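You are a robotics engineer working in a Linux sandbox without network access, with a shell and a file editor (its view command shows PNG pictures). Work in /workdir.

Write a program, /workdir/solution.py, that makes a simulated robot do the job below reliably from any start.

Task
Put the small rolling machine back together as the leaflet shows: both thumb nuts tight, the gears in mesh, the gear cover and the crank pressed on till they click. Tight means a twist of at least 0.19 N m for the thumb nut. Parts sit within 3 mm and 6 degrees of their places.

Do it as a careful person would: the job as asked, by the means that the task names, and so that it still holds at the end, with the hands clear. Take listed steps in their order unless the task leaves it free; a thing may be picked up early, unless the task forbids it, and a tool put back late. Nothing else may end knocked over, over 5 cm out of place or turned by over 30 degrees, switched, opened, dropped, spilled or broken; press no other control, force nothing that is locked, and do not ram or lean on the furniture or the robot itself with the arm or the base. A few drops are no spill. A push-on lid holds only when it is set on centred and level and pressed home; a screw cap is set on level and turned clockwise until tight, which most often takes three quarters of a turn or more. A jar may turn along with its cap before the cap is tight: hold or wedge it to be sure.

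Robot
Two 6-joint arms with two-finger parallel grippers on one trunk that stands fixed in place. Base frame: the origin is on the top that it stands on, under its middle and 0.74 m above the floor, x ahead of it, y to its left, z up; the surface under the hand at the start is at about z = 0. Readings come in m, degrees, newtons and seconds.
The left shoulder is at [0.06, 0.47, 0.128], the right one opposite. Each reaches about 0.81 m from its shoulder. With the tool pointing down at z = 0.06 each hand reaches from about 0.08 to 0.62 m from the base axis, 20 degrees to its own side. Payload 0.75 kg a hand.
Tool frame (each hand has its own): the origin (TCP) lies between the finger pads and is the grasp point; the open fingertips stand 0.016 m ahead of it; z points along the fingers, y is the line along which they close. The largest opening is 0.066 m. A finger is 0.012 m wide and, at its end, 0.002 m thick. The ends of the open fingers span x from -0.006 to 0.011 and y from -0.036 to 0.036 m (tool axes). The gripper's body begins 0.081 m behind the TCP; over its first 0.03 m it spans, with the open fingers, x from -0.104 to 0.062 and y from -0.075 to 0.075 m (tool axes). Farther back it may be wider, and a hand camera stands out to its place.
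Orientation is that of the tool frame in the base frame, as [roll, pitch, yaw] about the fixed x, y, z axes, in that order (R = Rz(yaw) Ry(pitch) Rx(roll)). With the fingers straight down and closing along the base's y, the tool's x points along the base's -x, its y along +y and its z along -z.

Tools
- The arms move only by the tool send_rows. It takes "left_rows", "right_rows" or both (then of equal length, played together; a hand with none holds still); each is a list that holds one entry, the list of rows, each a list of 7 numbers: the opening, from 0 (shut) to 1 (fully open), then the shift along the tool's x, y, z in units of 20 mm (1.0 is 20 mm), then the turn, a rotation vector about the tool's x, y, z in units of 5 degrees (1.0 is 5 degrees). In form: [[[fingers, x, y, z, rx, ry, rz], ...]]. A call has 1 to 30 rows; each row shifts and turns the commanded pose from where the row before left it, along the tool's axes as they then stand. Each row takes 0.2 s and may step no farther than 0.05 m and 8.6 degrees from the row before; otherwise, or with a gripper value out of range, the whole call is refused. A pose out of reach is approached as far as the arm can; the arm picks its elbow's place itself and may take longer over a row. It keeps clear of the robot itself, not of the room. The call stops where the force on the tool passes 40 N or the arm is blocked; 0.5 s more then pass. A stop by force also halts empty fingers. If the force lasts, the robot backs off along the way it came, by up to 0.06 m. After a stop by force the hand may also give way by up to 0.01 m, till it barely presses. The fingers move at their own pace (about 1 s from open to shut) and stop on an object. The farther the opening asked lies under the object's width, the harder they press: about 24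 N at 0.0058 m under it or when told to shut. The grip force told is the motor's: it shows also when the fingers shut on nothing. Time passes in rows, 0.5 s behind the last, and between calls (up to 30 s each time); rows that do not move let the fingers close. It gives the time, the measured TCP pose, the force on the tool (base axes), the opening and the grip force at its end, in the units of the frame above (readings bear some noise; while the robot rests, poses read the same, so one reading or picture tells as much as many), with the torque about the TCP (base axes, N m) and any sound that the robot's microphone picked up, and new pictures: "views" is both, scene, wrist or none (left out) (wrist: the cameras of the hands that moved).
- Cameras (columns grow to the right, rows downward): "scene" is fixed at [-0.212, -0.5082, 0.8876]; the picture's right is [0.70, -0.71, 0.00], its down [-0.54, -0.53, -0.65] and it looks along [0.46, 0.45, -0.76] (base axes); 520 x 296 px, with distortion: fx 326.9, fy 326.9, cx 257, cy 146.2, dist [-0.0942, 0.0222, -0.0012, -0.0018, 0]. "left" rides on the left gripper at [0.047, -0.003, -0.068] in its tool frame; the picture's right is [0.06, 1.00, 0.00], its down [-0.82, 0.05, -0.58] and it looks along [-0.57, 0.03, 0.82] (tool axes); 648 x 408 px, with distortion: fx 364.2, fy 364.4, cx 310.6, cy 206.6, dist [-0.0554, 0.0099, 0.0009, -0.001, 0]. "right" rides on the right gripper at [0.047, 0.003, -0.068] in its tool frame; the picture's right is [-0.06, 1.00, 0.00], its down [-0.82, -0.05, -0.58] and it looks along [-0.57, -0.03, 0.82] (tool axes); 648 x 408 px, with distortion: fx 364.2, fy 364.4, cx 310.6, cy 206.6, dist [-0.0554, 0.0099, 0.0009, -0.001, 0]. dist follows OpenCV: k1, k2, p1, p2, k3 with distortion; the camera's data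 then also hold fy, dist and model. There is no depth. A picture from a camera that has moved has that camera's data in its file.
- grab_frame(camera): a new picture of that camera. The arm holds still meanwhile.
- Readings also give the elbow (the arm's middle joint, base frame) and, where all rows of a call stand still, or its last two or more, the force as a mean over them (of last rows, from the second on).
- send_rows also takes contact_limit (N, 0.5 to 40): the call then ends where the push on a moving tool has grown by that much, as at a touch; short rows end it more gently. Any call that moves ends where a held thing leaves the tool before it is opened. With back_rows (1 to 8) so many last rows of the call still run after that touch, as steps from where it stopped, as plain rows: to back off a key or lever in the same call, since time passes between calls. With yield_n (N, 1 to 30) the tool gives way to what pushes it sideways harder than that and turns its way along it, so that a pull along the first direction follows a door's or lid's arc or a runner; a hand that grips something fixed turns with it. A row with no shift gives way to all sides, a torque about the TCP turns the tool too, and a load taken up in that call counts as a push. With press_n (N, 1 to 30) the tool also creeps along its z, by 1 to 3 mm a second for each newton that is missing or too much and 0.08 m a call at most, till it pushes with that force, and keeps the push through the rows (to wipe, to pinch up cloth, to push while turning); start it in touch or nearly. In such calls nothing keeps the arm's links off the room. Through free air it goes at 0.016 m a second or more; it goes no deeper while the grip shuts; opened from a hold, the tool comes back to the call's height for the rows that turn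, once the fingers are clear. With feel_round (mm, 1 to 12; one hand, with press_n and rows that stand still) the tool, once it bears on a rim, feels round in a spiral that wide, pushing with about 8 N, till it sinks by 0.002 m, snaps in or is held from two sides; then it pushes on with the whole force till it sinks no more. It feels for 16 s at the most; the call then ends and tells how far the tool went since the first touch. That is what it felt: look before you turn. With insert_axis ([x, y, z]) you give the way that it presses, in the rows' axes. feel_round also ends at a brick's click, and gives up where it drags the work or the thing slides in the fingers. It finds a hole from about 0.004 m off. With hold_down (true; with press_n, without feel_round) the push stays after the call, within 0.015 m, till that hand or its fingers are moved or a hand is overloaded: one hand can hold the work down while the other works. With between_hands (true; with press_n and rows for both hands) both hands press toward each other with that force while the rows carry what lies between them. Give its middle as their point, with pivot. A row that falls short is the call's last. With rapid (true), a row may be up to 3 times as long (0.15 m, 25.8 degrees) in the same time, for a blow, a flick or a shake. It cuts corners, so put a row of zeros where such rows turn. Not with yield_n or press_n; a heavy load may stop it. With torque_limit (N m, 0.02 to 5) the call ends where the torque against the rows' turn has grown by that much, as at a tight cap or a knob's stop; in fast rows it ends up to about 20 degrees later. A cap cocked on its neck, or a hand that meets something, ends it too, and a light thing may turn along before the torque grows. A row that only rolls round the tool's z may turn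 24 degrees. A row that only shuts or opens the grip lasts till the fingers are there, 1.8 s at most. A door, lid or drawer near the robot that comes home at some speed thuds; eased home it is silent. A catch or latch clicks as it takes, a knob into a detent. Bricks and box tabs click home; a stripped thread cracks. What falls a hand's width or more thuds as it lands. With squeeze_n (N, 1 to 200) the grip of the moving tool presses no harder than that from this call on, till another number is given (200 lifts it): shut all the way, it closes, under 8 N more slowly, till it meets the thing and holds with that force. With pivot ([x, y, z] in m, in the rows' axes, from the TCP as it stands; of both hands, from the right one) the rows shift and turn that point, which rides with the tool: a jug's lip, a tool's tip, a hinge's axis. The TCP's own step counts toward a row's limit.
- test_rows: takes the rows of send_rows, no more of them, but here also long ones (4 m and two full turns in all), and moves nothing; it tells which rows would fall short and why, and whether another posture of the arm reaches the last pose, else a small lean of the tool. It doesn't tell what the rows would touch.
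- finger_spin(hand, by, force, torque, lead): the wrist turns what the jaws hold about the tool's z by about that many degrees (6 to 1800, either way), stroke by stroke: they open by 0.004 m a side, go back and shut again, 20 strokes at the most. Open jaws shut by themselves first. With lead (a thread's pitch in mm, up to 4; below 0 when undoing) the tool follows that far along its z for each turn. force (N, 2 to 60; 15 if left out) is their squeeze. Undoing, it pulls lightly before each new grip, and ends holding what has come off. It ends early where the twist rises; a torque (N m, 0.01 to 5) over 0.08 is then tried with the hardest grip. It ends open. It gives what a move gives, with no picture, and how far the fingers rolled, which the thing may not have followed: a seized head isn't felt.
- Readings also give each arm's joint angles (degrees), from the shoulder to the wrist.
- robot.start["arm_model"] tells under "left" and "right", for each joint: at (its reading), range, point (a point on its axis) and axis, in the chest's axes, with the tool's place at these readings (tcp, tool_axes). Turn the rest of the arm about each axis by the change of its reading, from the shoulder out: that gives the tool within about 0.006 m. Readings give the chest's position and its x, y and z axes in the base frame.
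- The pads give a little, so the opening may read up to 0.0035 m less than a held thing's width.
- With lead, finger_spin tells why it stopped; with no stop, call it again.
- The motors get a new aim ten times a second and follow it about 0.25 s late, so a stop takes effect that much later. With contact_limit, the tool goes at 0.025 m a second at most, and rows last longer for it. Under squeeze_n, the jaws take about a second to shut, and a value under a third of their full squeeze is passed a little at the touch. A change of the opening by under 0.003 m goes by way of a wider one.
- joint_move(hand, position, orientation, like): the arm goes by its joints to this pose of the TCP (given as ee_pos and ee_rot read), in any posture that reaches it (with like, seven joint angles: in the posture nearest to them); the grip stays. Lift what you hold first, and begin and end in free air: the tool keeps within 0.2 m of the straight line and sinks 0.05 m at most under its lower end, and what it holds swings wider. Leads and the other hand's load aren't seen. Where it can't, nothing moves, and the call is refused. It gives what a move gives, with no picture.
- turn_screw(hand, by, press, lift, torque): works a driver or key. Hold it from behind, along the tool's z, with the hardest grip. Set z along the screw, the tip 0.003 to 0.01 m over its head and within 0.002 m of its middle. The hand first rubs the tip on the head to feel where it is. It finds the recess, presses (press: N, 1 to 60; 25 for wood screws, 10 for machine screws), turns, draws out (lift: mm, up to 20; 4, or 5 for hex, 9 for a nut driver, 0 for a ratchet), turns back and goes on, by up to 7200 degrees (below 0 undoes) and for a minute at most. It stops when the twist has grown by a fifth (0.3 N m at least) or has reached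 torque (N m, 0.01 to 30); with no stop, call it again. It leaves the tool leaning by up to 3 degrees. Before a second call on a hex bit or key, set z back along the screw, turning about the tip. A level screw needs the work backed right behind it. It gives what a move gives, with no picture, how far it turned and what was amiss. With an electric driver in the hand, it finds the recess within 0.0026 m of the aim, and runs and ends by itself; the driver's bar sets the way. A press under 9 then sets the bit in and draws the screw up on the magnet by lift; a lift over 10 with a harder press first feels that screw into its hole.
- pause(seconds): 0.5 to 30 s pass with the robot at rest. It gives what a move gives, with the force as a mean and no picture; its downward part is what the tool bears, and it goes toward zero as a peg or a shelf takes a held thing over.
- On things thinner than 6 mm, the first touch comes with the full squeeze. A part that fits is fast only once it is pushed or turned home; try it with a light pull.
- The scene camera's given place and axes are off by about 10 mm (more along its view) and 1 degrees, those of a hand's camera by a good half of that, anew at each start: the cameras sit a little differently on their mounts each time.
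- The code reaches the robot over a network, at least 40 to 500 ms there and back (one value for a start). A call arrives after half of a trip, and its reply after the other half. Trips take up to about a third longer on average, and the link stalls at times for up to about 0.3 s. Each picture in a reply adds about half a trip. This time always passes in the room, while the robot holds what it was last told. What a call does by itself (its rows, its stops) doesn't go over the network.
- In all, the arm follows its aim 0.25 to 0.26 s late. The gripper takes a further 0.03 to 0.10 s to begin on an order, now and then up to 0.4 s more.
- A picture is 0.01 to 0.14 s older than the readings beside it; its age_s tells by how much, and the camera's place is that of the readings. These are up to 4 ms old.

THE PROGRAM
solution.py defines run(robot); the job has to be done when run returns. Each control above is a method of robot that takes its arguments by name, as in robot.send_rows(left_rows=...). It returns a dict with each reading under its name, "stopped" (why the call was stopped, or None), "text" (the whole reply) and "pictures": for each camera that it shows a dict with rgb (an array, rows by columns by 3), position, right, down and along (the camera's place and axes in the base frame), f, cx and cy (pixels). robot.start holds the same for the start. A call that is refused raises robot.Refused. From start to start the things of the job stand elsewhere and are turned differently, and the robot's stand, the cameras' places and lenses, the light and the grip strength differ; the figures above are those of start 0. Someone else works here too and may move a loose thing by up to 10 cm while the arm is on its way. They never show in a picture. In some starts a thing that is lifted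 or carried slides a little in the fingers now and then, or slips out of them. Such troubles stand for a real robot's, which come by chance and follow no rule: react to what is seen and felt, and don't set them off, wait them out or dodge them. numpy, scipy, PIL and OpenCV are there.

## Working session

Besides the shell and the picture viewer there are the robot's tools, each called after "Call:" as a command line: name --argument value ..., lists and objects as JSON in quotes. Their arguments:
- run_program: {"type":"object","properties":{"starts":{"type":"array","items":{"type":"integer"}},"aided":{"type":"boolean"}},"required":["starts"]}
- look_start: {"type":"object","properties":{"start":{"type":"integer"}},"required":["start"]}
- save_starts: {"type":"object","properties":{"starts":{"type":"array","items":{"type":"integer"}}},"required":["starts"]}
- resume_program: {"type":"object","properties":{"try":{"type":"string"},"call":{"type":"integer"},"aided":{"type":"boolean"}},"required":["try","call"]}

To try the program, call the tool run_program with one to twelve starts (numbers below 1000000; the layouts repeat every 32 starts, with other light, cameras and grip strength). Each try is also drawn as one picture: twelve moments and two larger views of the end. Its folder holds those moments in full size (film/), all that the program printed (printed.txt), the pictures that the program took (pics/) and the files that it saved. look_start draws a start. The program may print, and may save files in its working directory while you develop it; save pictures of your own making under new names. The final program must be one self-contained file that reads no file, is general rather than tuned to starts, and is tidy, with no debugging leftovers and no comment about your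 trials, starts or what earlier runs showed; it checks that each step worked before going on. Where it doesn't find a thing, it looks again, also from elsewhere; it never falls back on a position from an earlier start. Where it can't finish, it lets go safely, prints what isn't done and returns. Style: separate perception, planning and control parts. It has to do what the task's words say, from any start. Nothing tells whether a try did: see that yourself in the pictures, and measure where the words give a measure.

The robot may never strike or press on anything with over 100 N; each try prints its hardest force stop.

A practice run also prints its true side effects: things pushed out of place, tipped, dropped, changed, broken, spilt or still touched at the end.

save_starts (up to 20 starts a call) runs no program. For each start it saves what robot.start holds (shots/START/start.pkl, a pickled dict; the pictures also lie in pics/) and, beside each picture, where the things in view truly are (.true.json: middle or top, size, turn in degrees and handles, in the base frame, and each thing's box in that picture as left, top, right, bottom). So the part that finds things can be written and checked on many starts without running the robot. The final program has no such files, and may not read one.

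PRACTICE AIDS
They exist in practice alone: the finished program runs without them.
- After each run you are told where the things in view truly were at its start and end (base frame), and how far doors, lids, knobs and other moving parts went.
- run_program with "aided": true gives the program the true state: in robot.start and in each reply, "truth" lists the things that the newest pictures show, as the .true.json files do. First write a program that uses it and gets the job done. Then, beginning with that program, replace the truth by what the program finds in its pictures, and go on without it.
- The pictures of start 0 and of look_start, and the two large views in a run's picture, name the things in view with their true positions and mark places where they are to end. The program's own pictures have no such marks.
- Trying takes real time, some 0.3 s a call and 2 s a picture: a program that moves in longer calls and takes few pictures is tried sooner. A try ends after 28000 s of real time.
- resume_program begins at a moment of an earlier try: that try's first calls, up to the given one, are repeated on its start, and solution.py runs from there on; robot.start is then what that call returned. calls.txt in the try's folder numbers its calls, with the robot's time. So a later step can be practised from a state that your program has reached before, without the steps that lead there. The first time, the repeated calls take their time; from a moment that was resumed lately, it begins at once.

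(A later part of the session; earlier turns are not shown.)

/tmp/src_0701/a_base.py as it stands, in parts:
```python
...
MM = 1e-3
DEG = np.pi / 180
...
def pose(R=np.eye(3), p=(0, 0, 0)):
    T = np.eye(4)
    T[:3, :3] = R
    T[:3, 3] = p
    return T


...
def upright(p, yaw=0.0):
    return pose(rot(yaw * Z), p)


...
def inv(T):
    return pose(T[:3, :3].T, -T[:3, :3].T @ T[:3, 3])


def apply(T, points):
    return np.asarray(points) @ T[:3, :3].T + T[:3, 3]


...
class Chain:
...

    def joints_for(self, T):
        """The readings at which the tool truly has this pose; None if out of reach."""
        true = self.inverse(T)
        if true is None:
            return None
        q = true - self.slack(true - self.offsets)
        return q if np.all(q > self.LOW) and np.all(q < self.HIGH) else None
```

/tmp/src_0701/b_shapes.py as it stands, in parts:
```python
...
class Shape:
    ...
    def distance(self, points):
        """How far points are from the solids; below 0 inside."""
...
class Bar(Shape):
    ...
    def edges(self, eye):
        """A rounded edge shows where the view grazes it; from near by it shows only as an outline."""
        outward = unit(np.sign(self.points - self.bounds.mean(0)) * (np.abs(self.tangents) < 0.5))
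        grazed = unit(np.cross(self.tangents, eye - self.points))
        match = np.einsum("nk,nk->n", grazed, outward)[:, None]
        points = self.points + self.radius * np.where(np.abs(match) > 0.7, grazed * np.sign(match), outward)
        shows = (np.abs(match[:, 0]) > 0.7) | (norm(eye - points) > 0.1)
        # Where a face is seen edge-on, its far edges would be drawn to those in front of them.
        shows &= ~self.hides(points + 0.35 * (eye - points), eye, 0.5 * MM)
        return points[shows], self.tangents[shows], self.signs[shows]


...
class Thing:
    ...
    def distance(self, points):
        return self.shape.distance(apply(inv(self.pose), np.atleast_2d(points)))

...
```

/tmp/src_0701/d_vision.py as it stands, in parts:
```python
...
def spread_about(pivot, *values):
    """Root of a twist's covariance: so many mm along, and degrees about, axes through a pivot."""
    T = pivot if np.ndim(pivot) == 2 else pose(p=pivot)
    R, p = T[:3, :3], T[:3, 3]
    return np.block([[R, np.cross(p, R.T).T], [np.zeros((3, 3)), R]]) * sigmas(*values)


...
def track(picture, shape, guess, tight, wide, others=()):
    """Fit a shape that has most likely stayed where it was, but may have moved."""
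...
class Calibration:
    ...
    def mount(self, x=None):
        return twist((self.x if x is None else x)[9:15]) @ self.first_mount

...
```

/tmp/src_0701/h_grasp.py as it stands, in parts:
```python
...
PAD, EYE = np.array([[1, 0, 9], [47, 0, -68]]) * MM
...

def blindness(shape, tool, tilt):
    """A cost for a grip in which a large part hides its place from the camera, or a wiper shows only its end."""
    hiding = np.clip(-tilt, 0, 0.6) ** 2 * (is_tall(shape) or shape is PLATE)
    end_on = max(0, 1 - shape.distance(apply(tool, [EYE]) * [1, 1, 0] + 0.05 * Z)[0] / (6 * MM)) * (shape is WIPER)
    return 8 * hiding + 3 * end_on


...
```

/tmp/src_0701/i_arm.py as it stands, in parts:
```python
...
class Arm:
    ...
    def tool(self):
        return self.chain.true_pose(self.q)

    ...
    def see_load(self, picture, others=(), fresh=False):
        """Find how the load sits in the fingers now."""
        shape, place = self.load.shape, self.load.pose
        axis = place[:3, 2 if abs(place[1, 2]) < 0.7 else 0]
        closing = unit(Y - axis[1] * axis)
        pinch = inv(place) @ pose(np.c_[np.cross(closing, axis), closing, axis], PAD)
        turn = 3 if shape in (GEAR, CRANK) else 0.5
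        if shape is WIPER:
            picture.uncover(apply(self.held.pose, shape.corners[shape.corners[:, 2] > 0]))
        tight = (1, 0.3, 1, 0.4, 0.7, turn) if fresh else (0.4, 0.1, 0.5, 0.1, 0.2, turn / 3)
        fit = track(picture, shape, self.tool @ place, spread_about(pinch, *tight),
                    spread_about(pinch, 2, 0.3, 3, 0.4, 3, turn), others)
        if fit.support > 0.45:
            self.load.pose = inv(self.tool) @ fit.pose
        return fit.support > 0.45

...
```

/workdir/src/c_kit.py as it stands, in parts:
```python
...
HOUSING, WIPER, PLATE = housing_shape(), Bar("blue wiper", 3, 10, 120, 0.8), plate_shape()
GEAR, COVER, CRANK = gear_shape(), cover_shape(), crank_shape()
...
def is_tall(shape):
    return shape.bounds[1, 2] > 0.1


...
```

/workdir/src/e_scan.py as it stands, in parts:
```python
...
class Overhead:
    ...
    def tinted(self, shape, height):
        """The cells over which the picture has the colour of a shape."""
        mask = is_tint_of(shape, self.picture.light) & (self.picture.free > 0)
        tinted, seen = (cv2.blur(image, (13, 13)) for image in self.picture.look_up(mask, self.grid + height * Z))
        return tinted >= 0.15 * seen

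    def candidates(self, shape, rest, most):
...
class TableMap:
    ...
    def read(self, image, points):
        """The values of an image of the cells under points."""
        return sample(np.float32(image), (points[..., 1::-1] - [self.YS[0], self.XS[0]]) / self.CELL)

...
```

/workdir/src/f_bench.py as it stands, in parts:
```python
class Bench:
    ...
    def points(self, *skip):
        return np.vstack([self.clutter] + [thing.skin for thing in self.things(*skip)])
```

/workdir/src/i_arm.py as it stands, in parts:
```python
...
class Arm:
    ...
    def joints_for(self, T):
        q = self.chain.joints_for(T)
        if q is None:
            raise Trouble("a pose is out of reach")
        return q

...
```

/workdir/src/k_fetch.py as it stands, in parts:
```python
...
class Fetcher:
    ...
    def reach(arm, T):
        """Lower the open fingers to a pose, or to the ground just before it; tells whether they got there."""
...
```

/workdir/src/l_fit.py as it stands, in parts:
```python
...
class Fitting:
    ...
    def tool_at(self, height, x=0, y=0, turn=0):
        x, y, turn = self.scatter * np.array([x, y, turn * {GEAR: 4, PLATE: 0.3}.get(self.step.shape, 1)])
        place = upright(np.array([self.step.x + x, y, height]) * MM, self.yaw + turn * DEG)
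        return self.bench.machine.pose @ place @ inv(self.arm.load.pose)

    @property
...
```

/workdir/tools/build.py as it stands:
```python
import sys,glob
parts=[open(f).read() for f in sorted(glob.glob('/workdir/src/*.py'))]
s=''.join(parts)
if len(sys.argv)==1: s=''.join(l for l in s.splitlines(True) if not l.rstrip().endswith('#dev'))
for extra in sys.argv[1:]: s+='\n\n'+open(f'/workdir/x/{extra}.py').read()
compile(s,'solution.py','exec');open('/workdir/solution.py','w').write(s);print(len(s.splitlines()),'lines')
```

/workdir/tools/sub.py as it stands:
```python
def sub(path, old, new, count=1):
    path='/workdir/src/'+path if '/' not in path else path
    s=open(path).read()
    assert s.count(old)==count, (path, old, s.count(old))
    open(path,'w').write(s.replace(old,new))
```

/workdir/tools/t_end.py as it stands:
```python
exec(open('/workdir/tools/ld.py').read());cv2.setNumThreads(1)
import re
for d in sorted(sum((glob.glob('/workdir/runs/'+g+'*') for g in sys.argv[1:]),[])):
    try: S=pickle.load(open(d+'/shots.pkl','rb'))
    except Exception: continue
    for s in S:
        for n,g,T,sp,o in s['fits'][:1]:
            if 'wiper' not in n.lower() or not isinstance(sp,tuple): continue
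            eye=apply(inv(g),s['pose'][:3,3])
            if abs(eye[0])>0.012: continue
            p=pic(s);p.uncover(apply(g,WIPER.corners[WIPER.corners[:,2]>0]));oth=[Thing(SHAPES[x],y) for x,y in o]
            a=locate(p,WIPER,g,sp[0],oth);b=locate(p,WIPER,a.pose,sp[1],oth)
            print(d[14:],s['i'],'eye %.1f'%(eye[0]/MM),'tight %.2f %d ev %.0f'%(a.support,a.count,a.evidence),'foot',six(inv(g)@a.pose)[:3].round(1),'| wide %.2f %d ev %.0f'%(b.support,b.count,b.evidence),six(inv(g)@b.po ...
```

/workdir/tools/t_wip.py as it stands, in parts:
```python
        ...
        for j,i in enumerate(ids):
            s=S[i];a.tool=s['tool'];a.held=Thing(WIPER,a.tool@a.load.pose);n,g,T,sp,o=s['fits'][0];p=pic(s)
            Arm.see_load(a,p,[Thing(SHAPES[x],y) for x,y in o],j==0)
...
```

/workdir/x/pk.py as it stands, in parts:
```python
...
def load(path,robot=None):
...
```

```bash
cd /workdir; grep ^055 /tmp/end.txt | cut -c5-150; grep -n "PECK 26\|seat 3\|pick.*wiper" runs/055_start34/log.txt | cut -c1-110 | awk 'NR<8 || NR%8==0' | head -30
```

```text
start34 43 eye 4.3 tight 0.84 46 ev 31 foot [-2.6  0.   0.6] | wide 0.92 60 ev 45 [-3.3  0.1  0.6] TAKEN
start34 44 eye 2.8 tight 0.91 46 ev 35 foot [ 0.1 -0.  -0.2] | wide 0.90 46 ev 35 [ 0.  -0.  -0.3] 
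start34 45 eye 2.8 tight 0.94 46 ev 37 foot [-0.1 -0.  -0. ] | wide 0.94 46 ev 37 [-0.2 -0.   0.1] 
start34 46 eye 2.9 tight 0.90 60 ev 44 foot [ 0.  -0.  -0.1] | wide 0.85 46 ev 32 [-0.1 -0.   0. ] 
start34 47 eye 2.9 tight 0.93 46 ev 36 foot [-0.4 -0.1  0.4] | wide 0.98 46 ev 39 [-0.6 -0.1  0.6] 
start34 48 eye 3.0 tight 0.95 46 ev 38 foot [-0.3 -0.   0.1] | wide 0.95 46 ev 38 [-0.4  0.   0.1] 
start34 49 eye 2.8 tight 0.96 60 ev 49 foot [ 0.  0. -0.] | wide 0.95 60 ev 48 [ 0.3  0.1 -0. ] 
start34 50 eye 2.9 tight 0.94 60 ev 47 foot [ 0.2  0.  -0.1] | wide 0.94 60 ev 47 [ 0.3  0.1 -0.1] 
start34 51 eye 2.9 tight 0.96 60 ev 49 foot [ 0.1  0.  -0.2] | wide 0.98 46 ev 39 [ 0.   0.1 -0.2] 
start34 52 eye 2.9 tight 0.90 46 ev 35 foot [-0.1 -0.   0.2] | wide 0.96 60 ev 49 [0.  0.1 0.1] TAKEN
start34 53 eye 3.0 tight 0.96 60 ev 49 foot [ 0.1  0.  -0. ] | wide 0.90 60 ev 45 [ 0.2  0.1 -0.2] 
start34 54 eye 2.8 tight 0.90 60 ev 44 foot [-0.   0.  -0.2] | wide 0.90 60 ev 44 [ 0.   0.2 -0.2] 
start34 55 eye 2.8 tight 0.96 60 ev 49 foot [-0.   0.   0.1] | wide 0.92 60 ev 46 [-0.   0.1  0.1] 
start34 56 eye 2.8 tight 0.92 60 ev 46 foot [ 0.1  0.  -0. ] | wide 0.95 46 ev 38 [-0.1  0.   0.4] 
start34 57 eye 2.8 tight 0.90 60 ev 44 foot [ 0.  0. -0.] | wide 0.90 60 ev 44 [ 0.1  0.1 -0.1] 
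start34 58 eye 2.8 tight 0.92 60 ev 46 foot [-0.  0. -0.] | wide 0.95 46 ev 38 [-0.2  0.   0.3] 
start34 59 eye 2.9 tight 0.88 60 ev 43 foot [-0.2  0.  -0. ] | wide 0.83 46 ev 30 [-0.3  0.1 -0.1] 
start34 60 eye 2.9 tight 0.90 60 ev 44 foot [-0.1  0.  -0. ] | wide 0.90 60 ev 44 [ 0.1  0.1 -0.1] 
start34 61 eye 2.8 tight 0.98 46 ev 39 foot [-0.2 -0.   0.2] | wide 0.90 60 ev 45 [-0.   0.1  0. ] 
start34 62 eye 2.9 tight 0.98 46 ev 39 foot [-0.1 -0.   0.2] | wide 0.93 46 ev 36 [-0.1  0.   0.2] 
start34 63 eye 2.8 tight 0.98 60 ev 50 foot [-0.  0. -0.] | wide 0.95 46 ev 38 [-0.2  0.   0.2] 
start34 64 eye 2.9 tight 0.95 46 ev 38 foot [-0.2  0.   0.1] | wide 0.95 46 ev 38 [-0.3  0.   0.1] 
start34 65 eye 2.7 tight 0.92 60 ev 46 foot [-0.   0.  -0.1] | wide 0.95 46 ev 38 [-0.1  0.   0.1] 
start34 66 eye 2.9 tight 0.97 60 ev 50 foot [ 0.1 -0.   0. ] | wide 0.98 46 ev 40 [-0.2  0.   0.2] 
start34 67 eye 2.9 tight 0.92 60 ev 46 foot [-0.1  0.  -0. ] | wide 0.96 60 ev 50 [-0.2  0.1  0.1] 
start34 68 eye 2.9 tight 0.94 60 ev 47 foot [-0.3  0.   0.2] | wide 0.99 46 ev 41 [-0.6  0.   0.4] 
start34 69 eye 2.9 tight 0.95 46 ev 38 foot [-0.2 -0.   0.1] | wide 0.97 46 ev 39 [-0.4 -0.   0.2] 
start34 70 eye 2.7 tight 0.99 60 ev 51 foot [0.1 0.  0. ] | wide 0.97 60 ev 50 [0.2 0.1 0. ] 
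start34 71 eye 2.8 tight 0.98 46 ev 39 foot [-0. -0.  0.] | wide 0.98 46 ev 40 [0. 0. 0.] 
start34 72 eye 2.9 tight 0.98 60 ev 50 foot [-0.1  0.  -0.1] | wide 0.98 60 ev 51 [-0.2  0.2 -0.1] 
start34 73 eye 2.9 tight 0.94 60 ev 48 foot [-0.2  0.   0. ] | wide 1.00 60 ev 52 [-0.3  0.1  0.1] 
start34 74 eye 2.9 tight 0.90 60 ev 45 foot [-0. -0.  0.] | wide 0.94 46 ev 37 [-0.4 -0.   0.1] 
start34 75 eye 2.9 tight 0.96 46 ev 39 foot [-0.1 -0.   0. ] | wide 0.96 46 ev 39 [-0.3  0.   0.1] 
start34 76 eye 2.9 tight 0.89 60 ev 43 foot [ 0.8  0.  -0.3] | wide 0.85 46 ev 32 [ 1.6 -0.  -1.3] 
start34 77 eye 2.6 tight 0.94 60 ev 47 foot [ 0.3  0.  -0.3] | wide 0.88 46 ev 33 [ 0.8  0.  -1.1] 
start66 42 eye 7.2 tight 0.94 100 ev 69 foot [-0.2 -0.   0.7] | wide 0.95 100 ev 70 [-0.2 -0.2  0.6] 
start66 43 eye 7.3 tight 0.84 100 ev 58 foot [ 0.1 -0.  -0.1] | wide 0.94 64 ev 48 [-6.8 -0.1 -0.2] 
start86 49 eye -2.5 tight 0.89 62 ev 45 foot [-1.  -0.   0.2] | wide 0.87 62 ev 44 [-1.1 -0.   0.1] 
start86 50 eye -2.9 tight 0.70 48 ev 25 foot [-0.   0.1 -0.6] | wide 0.88 48 ev 37 [-0.7 -0.  -2.9] TAKEN
49:90    PECK 26 [ 0.45  0.01 22.49 -0.02 -0.09 -0.11] [-0.5  0.7  0.1]
53:94    seat 3 [-0.86  0.18 14.49  0.01  0.01 -0.01] [-0.9  2.   2.4]
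66:121    PECK 26 [ 0.02  0.69 22.88  0.07 -0.08 -0.01] [-0.3  0.4 -0.7]
70:125    seat 3 [ 1.71  0.62 15.49 -0.01 -0.29  0.02] [-0.7  1.4  5.4]
80:141 pick left blue wiper tilt 33 lean 1 [-0.81 -0.81  0.3   0.07 -0.24  0.01] open 0.0189 33.0 [ 1.  -1.6 -
86:152    PECK 26 [ 1.13  0.29 25.49  0.1  -0.16  0.1 ] [-0.4 -2.1 10. ]
88:160    PECK 26 [ 0.83 -0.53 25.28 -0.07 -0.28 -0.07] [ 0.1 -2.1  7.2]
90:163    PECK 26 [ 0.99 -0.25 25.28 -0.06 -0.32  0.92] [ 0.  -1.3  6.1]
113:213    PECK 26 [ 1.03 -1.37 25.39 -0.02 -0.22 -0.22] [ 1.5 -2.1  5.9]
138:264    PECK 26 [ 2.17 -0.64 25.93  0.11 -0.07 -1.03] [ 0.8 -1.   3.5]
163:319    PECK 26 [ 3.12 -0.88 25.25 -0.05 -0.29 -0.06] [ 1.4 -2.   9.5]
185:371    PECK 26 [ 2.55  0.49 25.63  0.08 -0.1   0.04] [ 0.  -1.4  2.8]
209:418    PECK 26 [-0.99  0.4  25.55 -0.23  0.16  1.15] [ 1.  -1.4  3.1]
234:474    PECK 26 [ 0.02 -1.14 25.25 -0.03  0.06  0.04] [ 0.9 -3.1  6.4]
260:526    PECK 26 [ 0.81 -1.52 25.56  0.07  0.04 -1.5 ] [ 0.6 -1.6  7.2]
282:584    PECK 26 [-0.07 -1.96 25.48 -0.19  0.47 -0.05] [ 0.1 -0.1  6.1]
305:646    PECK 26 [ 4.57  0.22 25.4   0.18 -0.34  0.  ] [ 0.9 -1.9  7.4]
328:707    PECK 26 [ 1.51  0.27 25.42  0.04 -0.54  1.88] [ 1.4 -3.4 10.3]
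350:758    PECK 26 [ 0.82 -2.33 25.57  0.01 -0.04 -0.24] [ 1.  -1.8  6.5]
372:804    PECK 26 [ 2.97 -2.43 25.33  0.   -0.45 -2.08] [-1.3  0.9  5. ]
397:863    PECK 26 [ 3.51 -1.65 25.45 -0.07 -0.05 -0.03] [-1.4  0.8  4.5]
432:930    PECK 26 [ 2.79  0.45 22.98  0.2  -0.51 -0.05] [ 0.4 -1.4  1.8]
665:1339    seat 3 [  0.84  -0.22 146.89  -0.08  -0.37  -0.09] [ 1.3 -2.   5.1]
```

```bash
cd /workdir; cat > /tmp/ed.py <<'EOF'
exec(open('tools/sub.py').read())
sub('e_scan.py','''        """The cells over which the picture has the colour of a shape."""''','''        """The cells near which the picture has the colour of a shape."""''')
sub('e_scan.py','''        return tinted >= 0.15 * seen
''','''        width = 2 * int(0.35 * shape.size / self.CELL) + 1
        return cv2.dilate(np.uint8(tinted >= 0.15 * seen), np.ones((width, width))) > 0
''')
sub('b_shapes.py','''eye, 0.5 * MM)
        return points[shows]''','''eye, 1.5 * MM)
        return points[shows]''')
sub('a_base.py','''    def joints_for(self, T):
        """The readings at which the tool truly has this pose; None if out of reach."""''','''    def joints_for(self, T, leeway=0.0):
        """The readings at which the tool truly has this pose; None if out of reach."""''')
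sub('a_base.py','''np.all(q > self.LOW) and np.all(q < self.HIGH)''','''np.all(q > self.LOW - leeway) and np.all(q < self.HIGH + leeway)''')
sub('i_arm.py','''        q = self.chain.joints_for(T)
''','''        q = self.chain.joints_for(T, 3 * DEG)
''')
sub('l_fit.py','''        x, y, turn = self.scatter * np.array([x, y, turn * {GEAR: 4, PLATE: 0.3}.get(self.step.shape, 1)])
        place = upright(np.array([self.step.x + x, y, height]) * MM, self.yaw + turn * DEG)
        return self.bench.machine.pose @ place @ inv(self.arm.load.pose)
''','''        shape, tool = self.step.shape, inv(self.arm.load.pose)
        aside = self.scatter * np.array([x, y, 0]) * MM
        if is_tall(shape):
            # A tall part can swing about the line along which the fingers close, but not along it.
            aside = 1.6 * aside - 0.9 * (aside @ tool[:3, 1]) * tool[:3, 1]
        turn *= self.scatter * {GEAR: 4, PLATE: 0.3}.get(shape, 1) * DEG
        place = upright(np.array([self.step.x, 0, height]) * MM, self.yaw + turn)
        return self.bench.machine.pose @ place @ pose(p=aside) @ tool
''')
EOF
python /tmp/ed.py; (timeout 400 python tools/t_end.py 055_start34 054_start34 054_start66 054_start67 2>&1 | cut -c1-170 > /tmp/end2.txt; grep -c TAKEN /tmp/end2.txt; grep "TAKEN\|055_start34 4[34]" /tmp/end2.txt | cut -c5-150| head -30) & (timeout 500 python tools/t_lost.py 19:22:1 2>&1 | tail -8); wait
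```

```text
36
start34 46 eye -1.1 tight 0.66 44 ev 21 foot [ 0.4 -0.   0.3] | wide 0.78 46 ev 27 [-3.2 -0.3  1.6] TAKEN
start34 65 eye -3.1 tight 0.76 46 ev 26 foot [0.6 0.  0. ] | wide 0.87 46 ev 34 [-1.1  0.2  1.7] TAKEN
start66 46 eye -5.0 tight 0.57 50 ev 16 foot [0.2 0.  0.3] | wide 0.81 50 ev 32 [ 3.7  0.  -0.7] TAKEN
start66 47 eye -5.1 tight 0.58 50 ev 17 foot [ 0.6 -0.   0.2] | wide 0.81 50 ev 32 [ 4.3  0.  -1.3] TAKEN
start66 48 eye -3.6 tight 0.74 50 ev 27 foot [ 1.   0.  -0.1] | wide 0.85 64 ev 40 [ 2.2 -0.   0.6] TAKEN
start66 51 eye -3.7 tight 0.74 50 ev 26 foot [ 0.9  0.1 -0.3] | wide 0.91 50 ev 38 [ 0.6  0.2 -5. ] TAKEN
start66 52 eye -3.7 tight 0.71 50 ev 25 foot [ 0.8  0.1 -0.2] | wide 0.88 50 ev 35 [ 1.3 -0.2 -4.8] TAKEN
start66 53 eye -3.8 tight 0.75 50 ev 28 foot [ 0.9  0.1 -0.3] | wide 0.84 50 ev 34 [-1.3  0.4 -1.4] TAKEN
start66 62 eye -5.6 tight 0.63 40 ev 16 foot [-2.4  0.  -0.1] | wide 0.83 39 ev 26 [-3.2  0.1  2.4] TAKEN
start66 63 eye -3.5 tight 0.72 50 ev 25 foot [-1.2 -0.   0.3] | wide 0.86 50 ev 35 [-1.  -0.1  4.1] TAKEN
start66 64 eye -3.2 tight 0.79 50 ev 30 foot [ 0.9  0.  -0. ] | wide 0.89 50 ev 36 [ 1.1  0.3 -1.8] TAKEN
start66 65 eye -3.3 tight 0.82 50 ev 32 foot [ 1.3 -0.   0.1] | wide 0.86 64 ev 41 [2.  0.  0.3] TAKEN
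start66 68 eye -3.4 tight 0.53 50 ev 13 foot [ 0.3  0.1 -0.2] | wide 0.79 50 ev 30 [ 1.4  0.  -4.7] TAKEN
start66 70 eye -7.4 tight 0.59 50 ev 17 foot [-0.3  0.  -0.4] | wide 0.84 50 ev 32 [ 4.6  0.2 -2.9] TAKEN
start66 71 eye -7.3 tight 0.50 82 ev 18 foot [-1.4  0.  -0.3] | wide 0.81 50 ev 31 [ 4.6  0.2 -3. ] TAKEN
start66 75 eye -4.7 tight 0.55 50 ev 14 foot [0.4 0.  0.2] | wide 0.79 50 ev 29 [ 3.   0.1 -2.1] TAKEN
start66 76 eye -4.6 tight 0.68 50 ev 23 foot [0.4 0.  0.2] | wide 0.86 50 ev 34 [ 2.5  0.1 -3.5] TAKEN
start66 77 eye -4.6 tight 0.51 50 ev 12 foot [0.4 0.  0.1] | wide 0.88 52 ev 36 [ 2.6 -0.  -4.4] TAKEN
start66 78 eye -4.6 tight 0.61 50 ev 18 foot [ 0.4  0.  -0.2] | wide 0.81 52 ev 31 [ 2.8  0.4 -3.4] TAKEN
start67 57 eye -3.4 tight 0.51 41 ev 11 foot [-1.3 -0.1  0. ] | wide 0.73 41 ev 24 [-1.4 -0.   0.2] TAKEN
start67 61 eye 3.9 tight 0.59 44 ev 17 foot [-0.5 -0.   0.4] | wide 0.73 60 ev 33 [-3.1 -0.1 -2.3] TAKEN
start67 62 eye 4.3 tight 0.59 44 ev 17 foot [0.3 0.  0.4] | wide 0.95 44 ev 41 [-1.7  0.   0.5] TAKEN
start67 64 eye 1.6 tight 0.72 40 ev 24 foot [ 1.4 -0.1  0.2] | wide 0.86 57 ev 41 [-3.6  0.1 -2.2] TAKEN
start67 65 eye -3.2 tight 0.41 44 ev 5 foot [0.4 0.1 0.1] | wide 0.82 39 ev 28 [5.  0.1 1. ] TAKEN
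start67 68 eye 3.8 tight 0.57 44 ev 16 foot [ 0.2 -0.  -0.8] | wide 0.73 44 ev 26 [ 1.8 -0.   0.7] TAKEN
start67 69 eye 4.4 tight 0.64 44 ev 20 foot [-0.2 -0.1  0.8] | wide 0.89 44 ev 36 [-2.3 -0.1  2.1] TAKEN
start67 70 eye 4.5 tight 0.36 44 ev 2 foot [ 0.8 -0.  -0.4] | wide 0.87 39 ev 32 [ 4.3 -0.1 -2.6] TAKEN
start67 71 eye -2.9 tight 0.14 44 ev -13 foot [-0.7  0.  -0.2] | wide 0.31 93 ev -3 [-5.4  0.3 -0.5] TAKEN
start67 72 eye -5.9 tight 0.67 44 ev 22 foot [ 0.1  0.  -0. ] | wide 0.79 44 ev 30 [-0.9  0.7 -0.2] TAKEN
start67 76 eye -6.0 tight 0.66 44 ev 22 foot [0.4 0.  0.1] | wide 0.77 44 ev 29 [0.5 0.6 0.2] TAKEN
19 ok  crank ['0.45', '0.75', '0.70'] sup 0.69 err [1.2 1.9 1.8] tilt 93/90 false 0 [] 16s
20 ok  crank ['0.73', '0.72', '0.80'] sup 0.65 err [-0.7  0.5  1.5] tilt 69/69 false 5 ['0.67>0.52'] 28s
21 BAD crank ['0.73', '0.63', '0.86'] sup 0.73 err [-0.2 -1.3  2.3] tilt 95/90 false 1 ['0.43>0.46'] 30s
2 of 3
```

```bash
cd /workdir; cat > /tmp/ed.py <<'EOF'
exec(open('tools/sub.py').read())
sub('h_grasp.py','''def blindness(shape, tool, tilt):
    """A cost for a grip in which a large part hides its place from the camera, or a wiper shows only its end."""
    hiding = np.clip(-tilt, 0, 0.6) ** 2 * (is_tall(shape) or shape is PLATE)
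    end_on = max(0, 1 - shape.distance(apply(tool, [EYE]) * [1, 1, 0] + 0.05 * Z)[0] / (6 * MM)) * (shape is WIPER)
    return 8 * hiding + 3 * end_on
''','''def end_on(shape, eye):
    """How nearly a wiper shows only its end to an eye at a place in its frame, from 0 to 1."""
    return max(0, 1 - shape.distance(np.array([[eye[0], eye[1], 0.05]]))[0] / (6 * MM)) * (shape is WIPER)


def blindness(shape, tool, tilt):
    """A cost for a grip in which a large part hides its place, or its own foot, from the camera."""
    hiding = np.clip(-tilt, 0, 0.6) ** 2 * (is_tall(shape) or shape is PLATE)
    return 8 * hiding + 3 * end_on(shape, apply(tool, EYE))
''')
sub('i_arm.py','''        tight = (1, 0.3, 1, 0.4, 0.7, turn) if fresh else (0.4, 0.1, 0.5, 0.1, 0.2, turn / 3)
        fit = track(picture, shape, self.tool @ place, spread_about(pinch, *tight),
                    spread_about(pinch, 2, 0.3, 3, 0.4, 3, turn), others)
''','''        swing = 0.2 if end_on(shape, apply(inv(place), self.mount[:3, 3])) > 0.25 else 1
        tight = (1, 0.3, 1, 0.4, 0.7 * swing, turn) if fresh else (0.4, 0.1, 0.5, 0.1, 0.2 * swing, turn / 3)
        fit = track(picture, shape, self.tool @ place, spread_about(pinch, *tight),
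                    spread_about(pinch, 2, 0.3, 3, 0.4, 3 * swing, turn), others)
''')
EOF
python /tmp/ed.py; timeout 500 python tools/t_wip.py 055 2>&1 | cut -c1-170; cat x/drop.py x/e10.py; cat tools/sm.py
```

```text
Traceback (most recent call last):
  File "/workdir/tools/t_wip.py", line 18, in <module>
    Arm.see_load(a,p,[Thing(SHAPES[x],y) for x,y in o],j==0)
    ~~~~~~~~~~~~^^^^^^^^^^^^^^^^^^^^^^^^^^^^^^^^^^^^^^^^^^^^
  File "<string>", line 2122, in see_load
AttributeError: 'A' object has no attribute 'mount'
# forced slips while a part is carried
import zlib
def forced(robot,steps,count,salt):
    rng=np.random.default_rng(zlib.crc32(repr((robot.start['left_joint angles'],robot.start['right_joint angles'],salt)).encode()))
    return {int(k):rng.uniform(.1,.9) for k in rng.choice(steps,count,replace=False)}
DROPS={};JOB=[None]
_go=Crew.go
def go(s,arm,q):
    if arm.load and JOB[0].done in DROPS:
        f=DROPS.pop(JOB[0].done)
        if s.active is s.other(arm): s.park(s.active)
        s.active=arm;space=s.space(arm);route=space.route(arm.q,q,14*MM) or space.route(arm.q,q,5*MM)
        path=np.array([arm.q]+list(route));d=np.r_[0,np.cumsum([travel(a,b) for a,b in zip(path,path[1:])])]
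        at=lambda t: np.array([np.interp(t*d[-1],d,path[:,j]) for j in range(6)])
        arm.follow([at(t) for t in np.linspace(0,f,8)[1:]]);load=arm.load;arm.load=None
        arm.grip=(arm.opening+6*MM)/FULL_OPENING;arm.follow([at(t) for t in np.linspace(f,min(f+.08,1),3)[1:]])
        arm.set_fingers(0);part=Thing(load.shape,arm.tool@load.pose);say('FORCED','%.2f'%f,part.middle/MM);arm.aim_known=False
        raise Dropped(part)
    return _go(s,arm,q)
Crew.go=go
class Enough(BaseException): pass
_do=Job.do
def do(s,step):
    if s.done>=STOP: raise Enough()
    return _do(s,step)
Job.do=do
def run(robot):
    if RESUME:
        job,n,truth=load(RESUME,Tap(robot));TAP[0].n=n
        for a in job.crew.arms: a.read(robot.start)
    else: job=Job(Tap(robot))
    JOB[0]=job;DROPS.update(forced(robot,*PLAN));say('PLAN',DROPS)
    try:
        job.assemble() if RESUME else job.run()
        say('RESULT done')
    except Enough: say('RESULT enough')
    except Exception:
        say('RESULT failed at',job.done,short_trace());keep(job,'failed')
    try: job.stand_clear()
    except Exception: say('CLEAR',short_trace())
    finish()
RESUME=None
PLAN=(range(7),2,1);STOP=7
def run(robot):
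    if RESUME:
        job,n,truth=load(RESUME,Tap(robot));TAP[0].n=n
        for a in job.crew.arms: a.read(robot.start)
    else: job=Job(Tap(robot))
    try:
        job.assemble() if RESUME else job.run()
        say('RESULT done')
    except Exception:
        say('RESULT failed at',job.done,short_trace());keep(job,'failed')
    try: job.stand_clear()
    except Exception: say('CLEAR',short_trace())
    finish()
RESUME=None
# compact summary of runs: sm.py 034
import re,sys,glob
def note(w):
    t=' '.join(w[2:]);m=re.search(r"\('(.*?)'\) @ (\w+):\d+ < (\w+)",t)
    return ('SB ' if w[2]=='setback' else '')+m[1][:42]+' '+m[2]+'<'+m[3] if m else w[2]
for d in sorted(glob.glob('/workdir/runs/%s*'%sys.argv[1])):
    out=[];pe={};st=0
    for l in open(d+'/log.txt'):
        w=l.split()
        if len(w)<2: continue
        def flush():
            global st
            if pe: out.append('p'+','.join('%s:%d'%kv for kv in pe.items() if kv[1]>1)) if max(pe.values())>1 else None;pe.clear()
            if st: out.append('s%d'%st);st=0
        if w[1]=='STATE' and w[2]=='step': flush();out.append('|'+w[3])
        elif w[1]=='PECK': pe[w[2]]=pe.get(w[2],0)+1
        elif w[1]=='stroke' and w[2]!='plans': st+=1
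        elif w[1]=='pick': flush();out.append(w[2][0].upper()+('' if w[w.index('tilt')+1] in('0','-0') else w[w.index('tilt')+1]))
        elif w[1]=='put': out.append('put'+w[w.index('lean')+1])
        elif w[1]=='EXAMINED': out.append('ex'+re.findall(r'\d\.\d\d',l)[0])
        elif w[1] in('FORCED','MISSING','DROPPED','FOUND','CLEAR','NOTE'): flush();out.append(w[1]+'@'+w[0] if w[1]!='NOTE' else '<'+note(w)+'>@'+w[0])
        elif w[1]=='CHECK':
            n=[float(x) for x in re.findall(r'-?\d+\.\d*',l)]
            if n[0]<.6 or abs(n[3])>1.5: flush();out.append('chk(%.2f,%.1f)'%(n[0],n[3]))
        elif w[1]=='#' and ('stopped' in l or 'leant' in l or 'thud' in l or 'reach' in l) and 'torque grew' not in l: flush();out.append('#'+('thud' if 'thud' in l else 'leant' if 'leant' in l else 'reach' if 'reach' in l else 'stop')+'@'+w[0])
        elif w[1]=='RESULT': flush();out.append('=> '+' '.join(w[2:])[:200])
        elif w[1]=='END': out.append(' '.join([w[0]]+w[2:]))
    out=[o for i,o in enumerate(out) if not(i and o[:5]=='#reac' and out[i-1][:5]=='#reac')]
    o2=[]
    for o in out:
        k=o.rsplit('@',1)[0]
        if o2 and o2[-1][0]==k and '@' in o: o2[-1][2]+=1
        else: o2.append([k,o,1])
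    out=[o+('x%d'%n if n>1 else '') for k,o,n in o2]
    print(d.split('/')[-1],' '.join(out))
```

```bash
cd /workdir; sed -i "s/a.tool=s\['tool'\];/a.tool=s['tool'];a.mount=inv(s['tool'])@s['pose'];/" tools/t_wip.py; timeout 500 python tools/t_wip.py 055 2>&1 | cut -c1-170; python tools/build.py; python tools/lint.py | grep -v "unused local" | cut -c1-200; for f in src/*.py; do awk -v f=$f 'length($0)>120 && $0 !~ /#dev/ {print f":"NR": "$0}' $f; done
```

```text
055_start34 2 tilt 33 pecks 111 sup [0.95 0.81] new-old [ 3.06  0.07  0.2   0.04 -1.45] seat z 13.3 -> 13.5 peck1 [1.13 0.29]
055_start34 3 tilt -12 pecks 2 sup [0.87 0.91] new-old [-0.01  0.    0.02  0.01 -0.01] seat z 14.0 -> 14.0 peck1 [ 2.63 -0.9 ]
055_start35 2 tilt 18 pecks 3 sup [0.87 0.87] new-old [-0.05  0.05  0.21  0.02 -0.01] seat z 13.1 -> 13.3 peck1 [ 1.57 -1.39]
055_start35 3 tilt -6 pecks 1 sup [0.76 0.96] new-old [-0.01 -0.01  0.04 -0.01 -0.02] seat z 13.1 -> 13.1 peck1 [1.36 0.06]
055_start37 2 tilt 10 pecks 1 sup [0.88 0.8 ] new-old [ 0.01  0.06 -0.77  0.14  0.11] seat z 13.1 -> 12.4 peck1 [1.   0.15]
055_start37 3 tilt -6 pecks 1 sup [0.88 0.91] new-old [ 0.04 -0.04 -0.   -0.03 -0.01] seat z 12.6 -> 12.6 peck1 [0.79 0.14]
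055_start66 3 tilt -12 pecks 2 sup [0.93 0.93] new-old [-0.01 -0.01  0.03 -0.01 -0.01] seat z 14.1 -> 14.2 peck1 [4.04 0.32]
055_start67 2 tilt 18 pecks 1 sup [0.95 0.8 ] new-old [ 0.05 -0.04 -0.11 -0.01 -0.02] seat z 11.9 -> 11.8 peck1 [-0.59 -0.16]
055_start67 3 tilt -6 pecks 3 sup [0.92 0.96] new-old [ 0.   -0.01 -0.   -0.    0.  ] seat z 12.6 -> 12.6 peck1 [-0.09 -1.2 ]
055_start69 2 tilt 9 pecks 1 sup [0.78 0.91] new-old [-0.03  0.03  0.07  0.    0.  ] seat z 12.1 -> 12.1 peck1 [-0.89 -0.37]
055_start69 3 tilt -6 pecks 1 sup [0.76 0.83] new-old [-0.03  0.01  0.13  0.   -0.04] seat z 12.8 -> 12.9 peck1 [1.4 0.2]
055_start82 2 tilt 9 pecks 2 sup [0.92 0.87] new-old [ 0.22  0.1  -1.71  0.04  0.33] seat z 14.0 -> 12.3 peck1 [ 0.36 -0.46]
055_start82 3 tilt -7 pecks 1 sup [0.85 0.88] new-old [ 0.01  0.02 -0.02  0.01  0.01] seat z 13.9 -> 13.9 peck1 [ 0.87 -0.74]
055_start86 2 tilt 24 pecks 1 sup [0.89 0.89] new-old [ 0.24  0.02  0.05  0.   -0.12] seat z 12.1 -> 12.1 peck1 [-0.82  0.11]
055_start86 3 tilt 15 pecks 1 sup [0.88 0.83] new-old [ 0.01 -0.02 -0.11 -0.03  0.01] seat z 11.8 -> 11.7 peck1 [-0.75 -1.12]
[12.95 12.75] [0.85 0.83]
3078 lines
unused globals ['run']
3078 lines; over 120: [564, 988, 1078, 1192, 1417, 1619, 1764, 1775, 1790, 1863, 1902, 1909, 2356, 2366, 2479, 2517, 2552, 2605, 2609]
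src/c_kit.py:122:     """(angle, index, pose): the way of resting that a thing is nearest to, and the like-looking pose that matches it."""
src/d_vision.py:320:         spreads = [spread_about(inv(guess) @ picture.pose, 10, 10, 8, 2.5, 2.5, 4)] + [self.spread(q)] * bool(self.views)
src/e_scan.py:69:             found.append((best[i, j] / len(points) / 100, upright(self.grid[i, j], turns[i, j]) @ pose(p=-middle) @ rest))
src/e_scan.py:183:             for fit in sightings(overhead, shape, laid_out(shape), lambda thing: rest_spread(shape, thing.pose, 2.5), sure):
src/f_bench.py:20:         return [thing for thing in self.fixtures + self.parts + [self.machine, self.rack] if thing and thing not in skip]
src/g_plan.py:195:         angles = (0, 0, 0), (0, 0.55, 0), (np.pi, 0.4, 0), (1.6, 0.45, 0), (-1.6, 0.45, 0), (0, 0.1, 1.5), (0, 0.1, -1.5)
src/h_grasp.py:125:                 cost = least + attitude_cost(end @ tool) + blindness(shape, tool, tilt) + 0.5 * PINCHES[shape].index(pinch)
src/h_grasp.py:136:             self.known[key] = min([cost for cost, _ in place_options(self.spaces[pinch], self.shape, tool, goal)] + [np.inf])
src/h_grasp.py:151:                 extra += self.dislike(part.pose @ tool) + column_cost(self.spaces[pinch], part.pose @ tool, rise, 10 * MM)
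src/h_grasp.py:224:             doubt, count = doubt_left(preview(q), machine, spread, point, [Thing(space.load.shape, T @ space.load.pose)])
src/h_grasp.py:264:     for yaw, tilt, height in itertools.product((90, -90, 75, -75, 105, -105), (35, -35, 45, -45, 60, -60, 75, -75), (80, 62)):
src/h_grasp.py:271:             cost = max(map(strain, joints)) + softness(space.chain, machine) + (abs(tilt) + abs(abs(yaw) - 90) * 3 - height) / 90
src/j_crew.py:225:         left, right = (np.cross(Z, T[:3, 3] - arm.chain.shoulder)[:2] for arm, T in zip(self.crew.arms, (by_left, by_right)))
src/j_crew.py:236:         cells = np.vstack([cells, cells[(cells[:, 1] > 0.1) & (cells[:, 1] < 0.58) & (cells[:, 0] > 0.05)][::2] + 0.08 * Z])
src/k_fetch.py:60:         return Berth(part.pose, max(through.max(initial=0) + 8 * MM - lowest, 36 * MM if part.shape is TUBE else 30 * MM))
src/k_fetch.py:99:                 spread = rest_spread(shape, part.pose, across, 1.5, 1.5 if is_tall(shape) and stands else 0.3, 0.8 * across)
src/k_fetch.py:135:         if self.sees(arm.picture(), part, rest_spread(shape, part.pose, 1.4, 0.8, 0.3)) < (0.5 if attitude_cost(T) < 0.6 else 0.2):
src/k_fetch.py:191:         """Set the load on a berth, or else on the table wherever that can be done, and enter it as a part that waits."""
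src/k_fetch.py:195:         others = (other for rest in rests for berths in table_berths(room, shape, rest, lambda T: softness(arm.chain, T))
```

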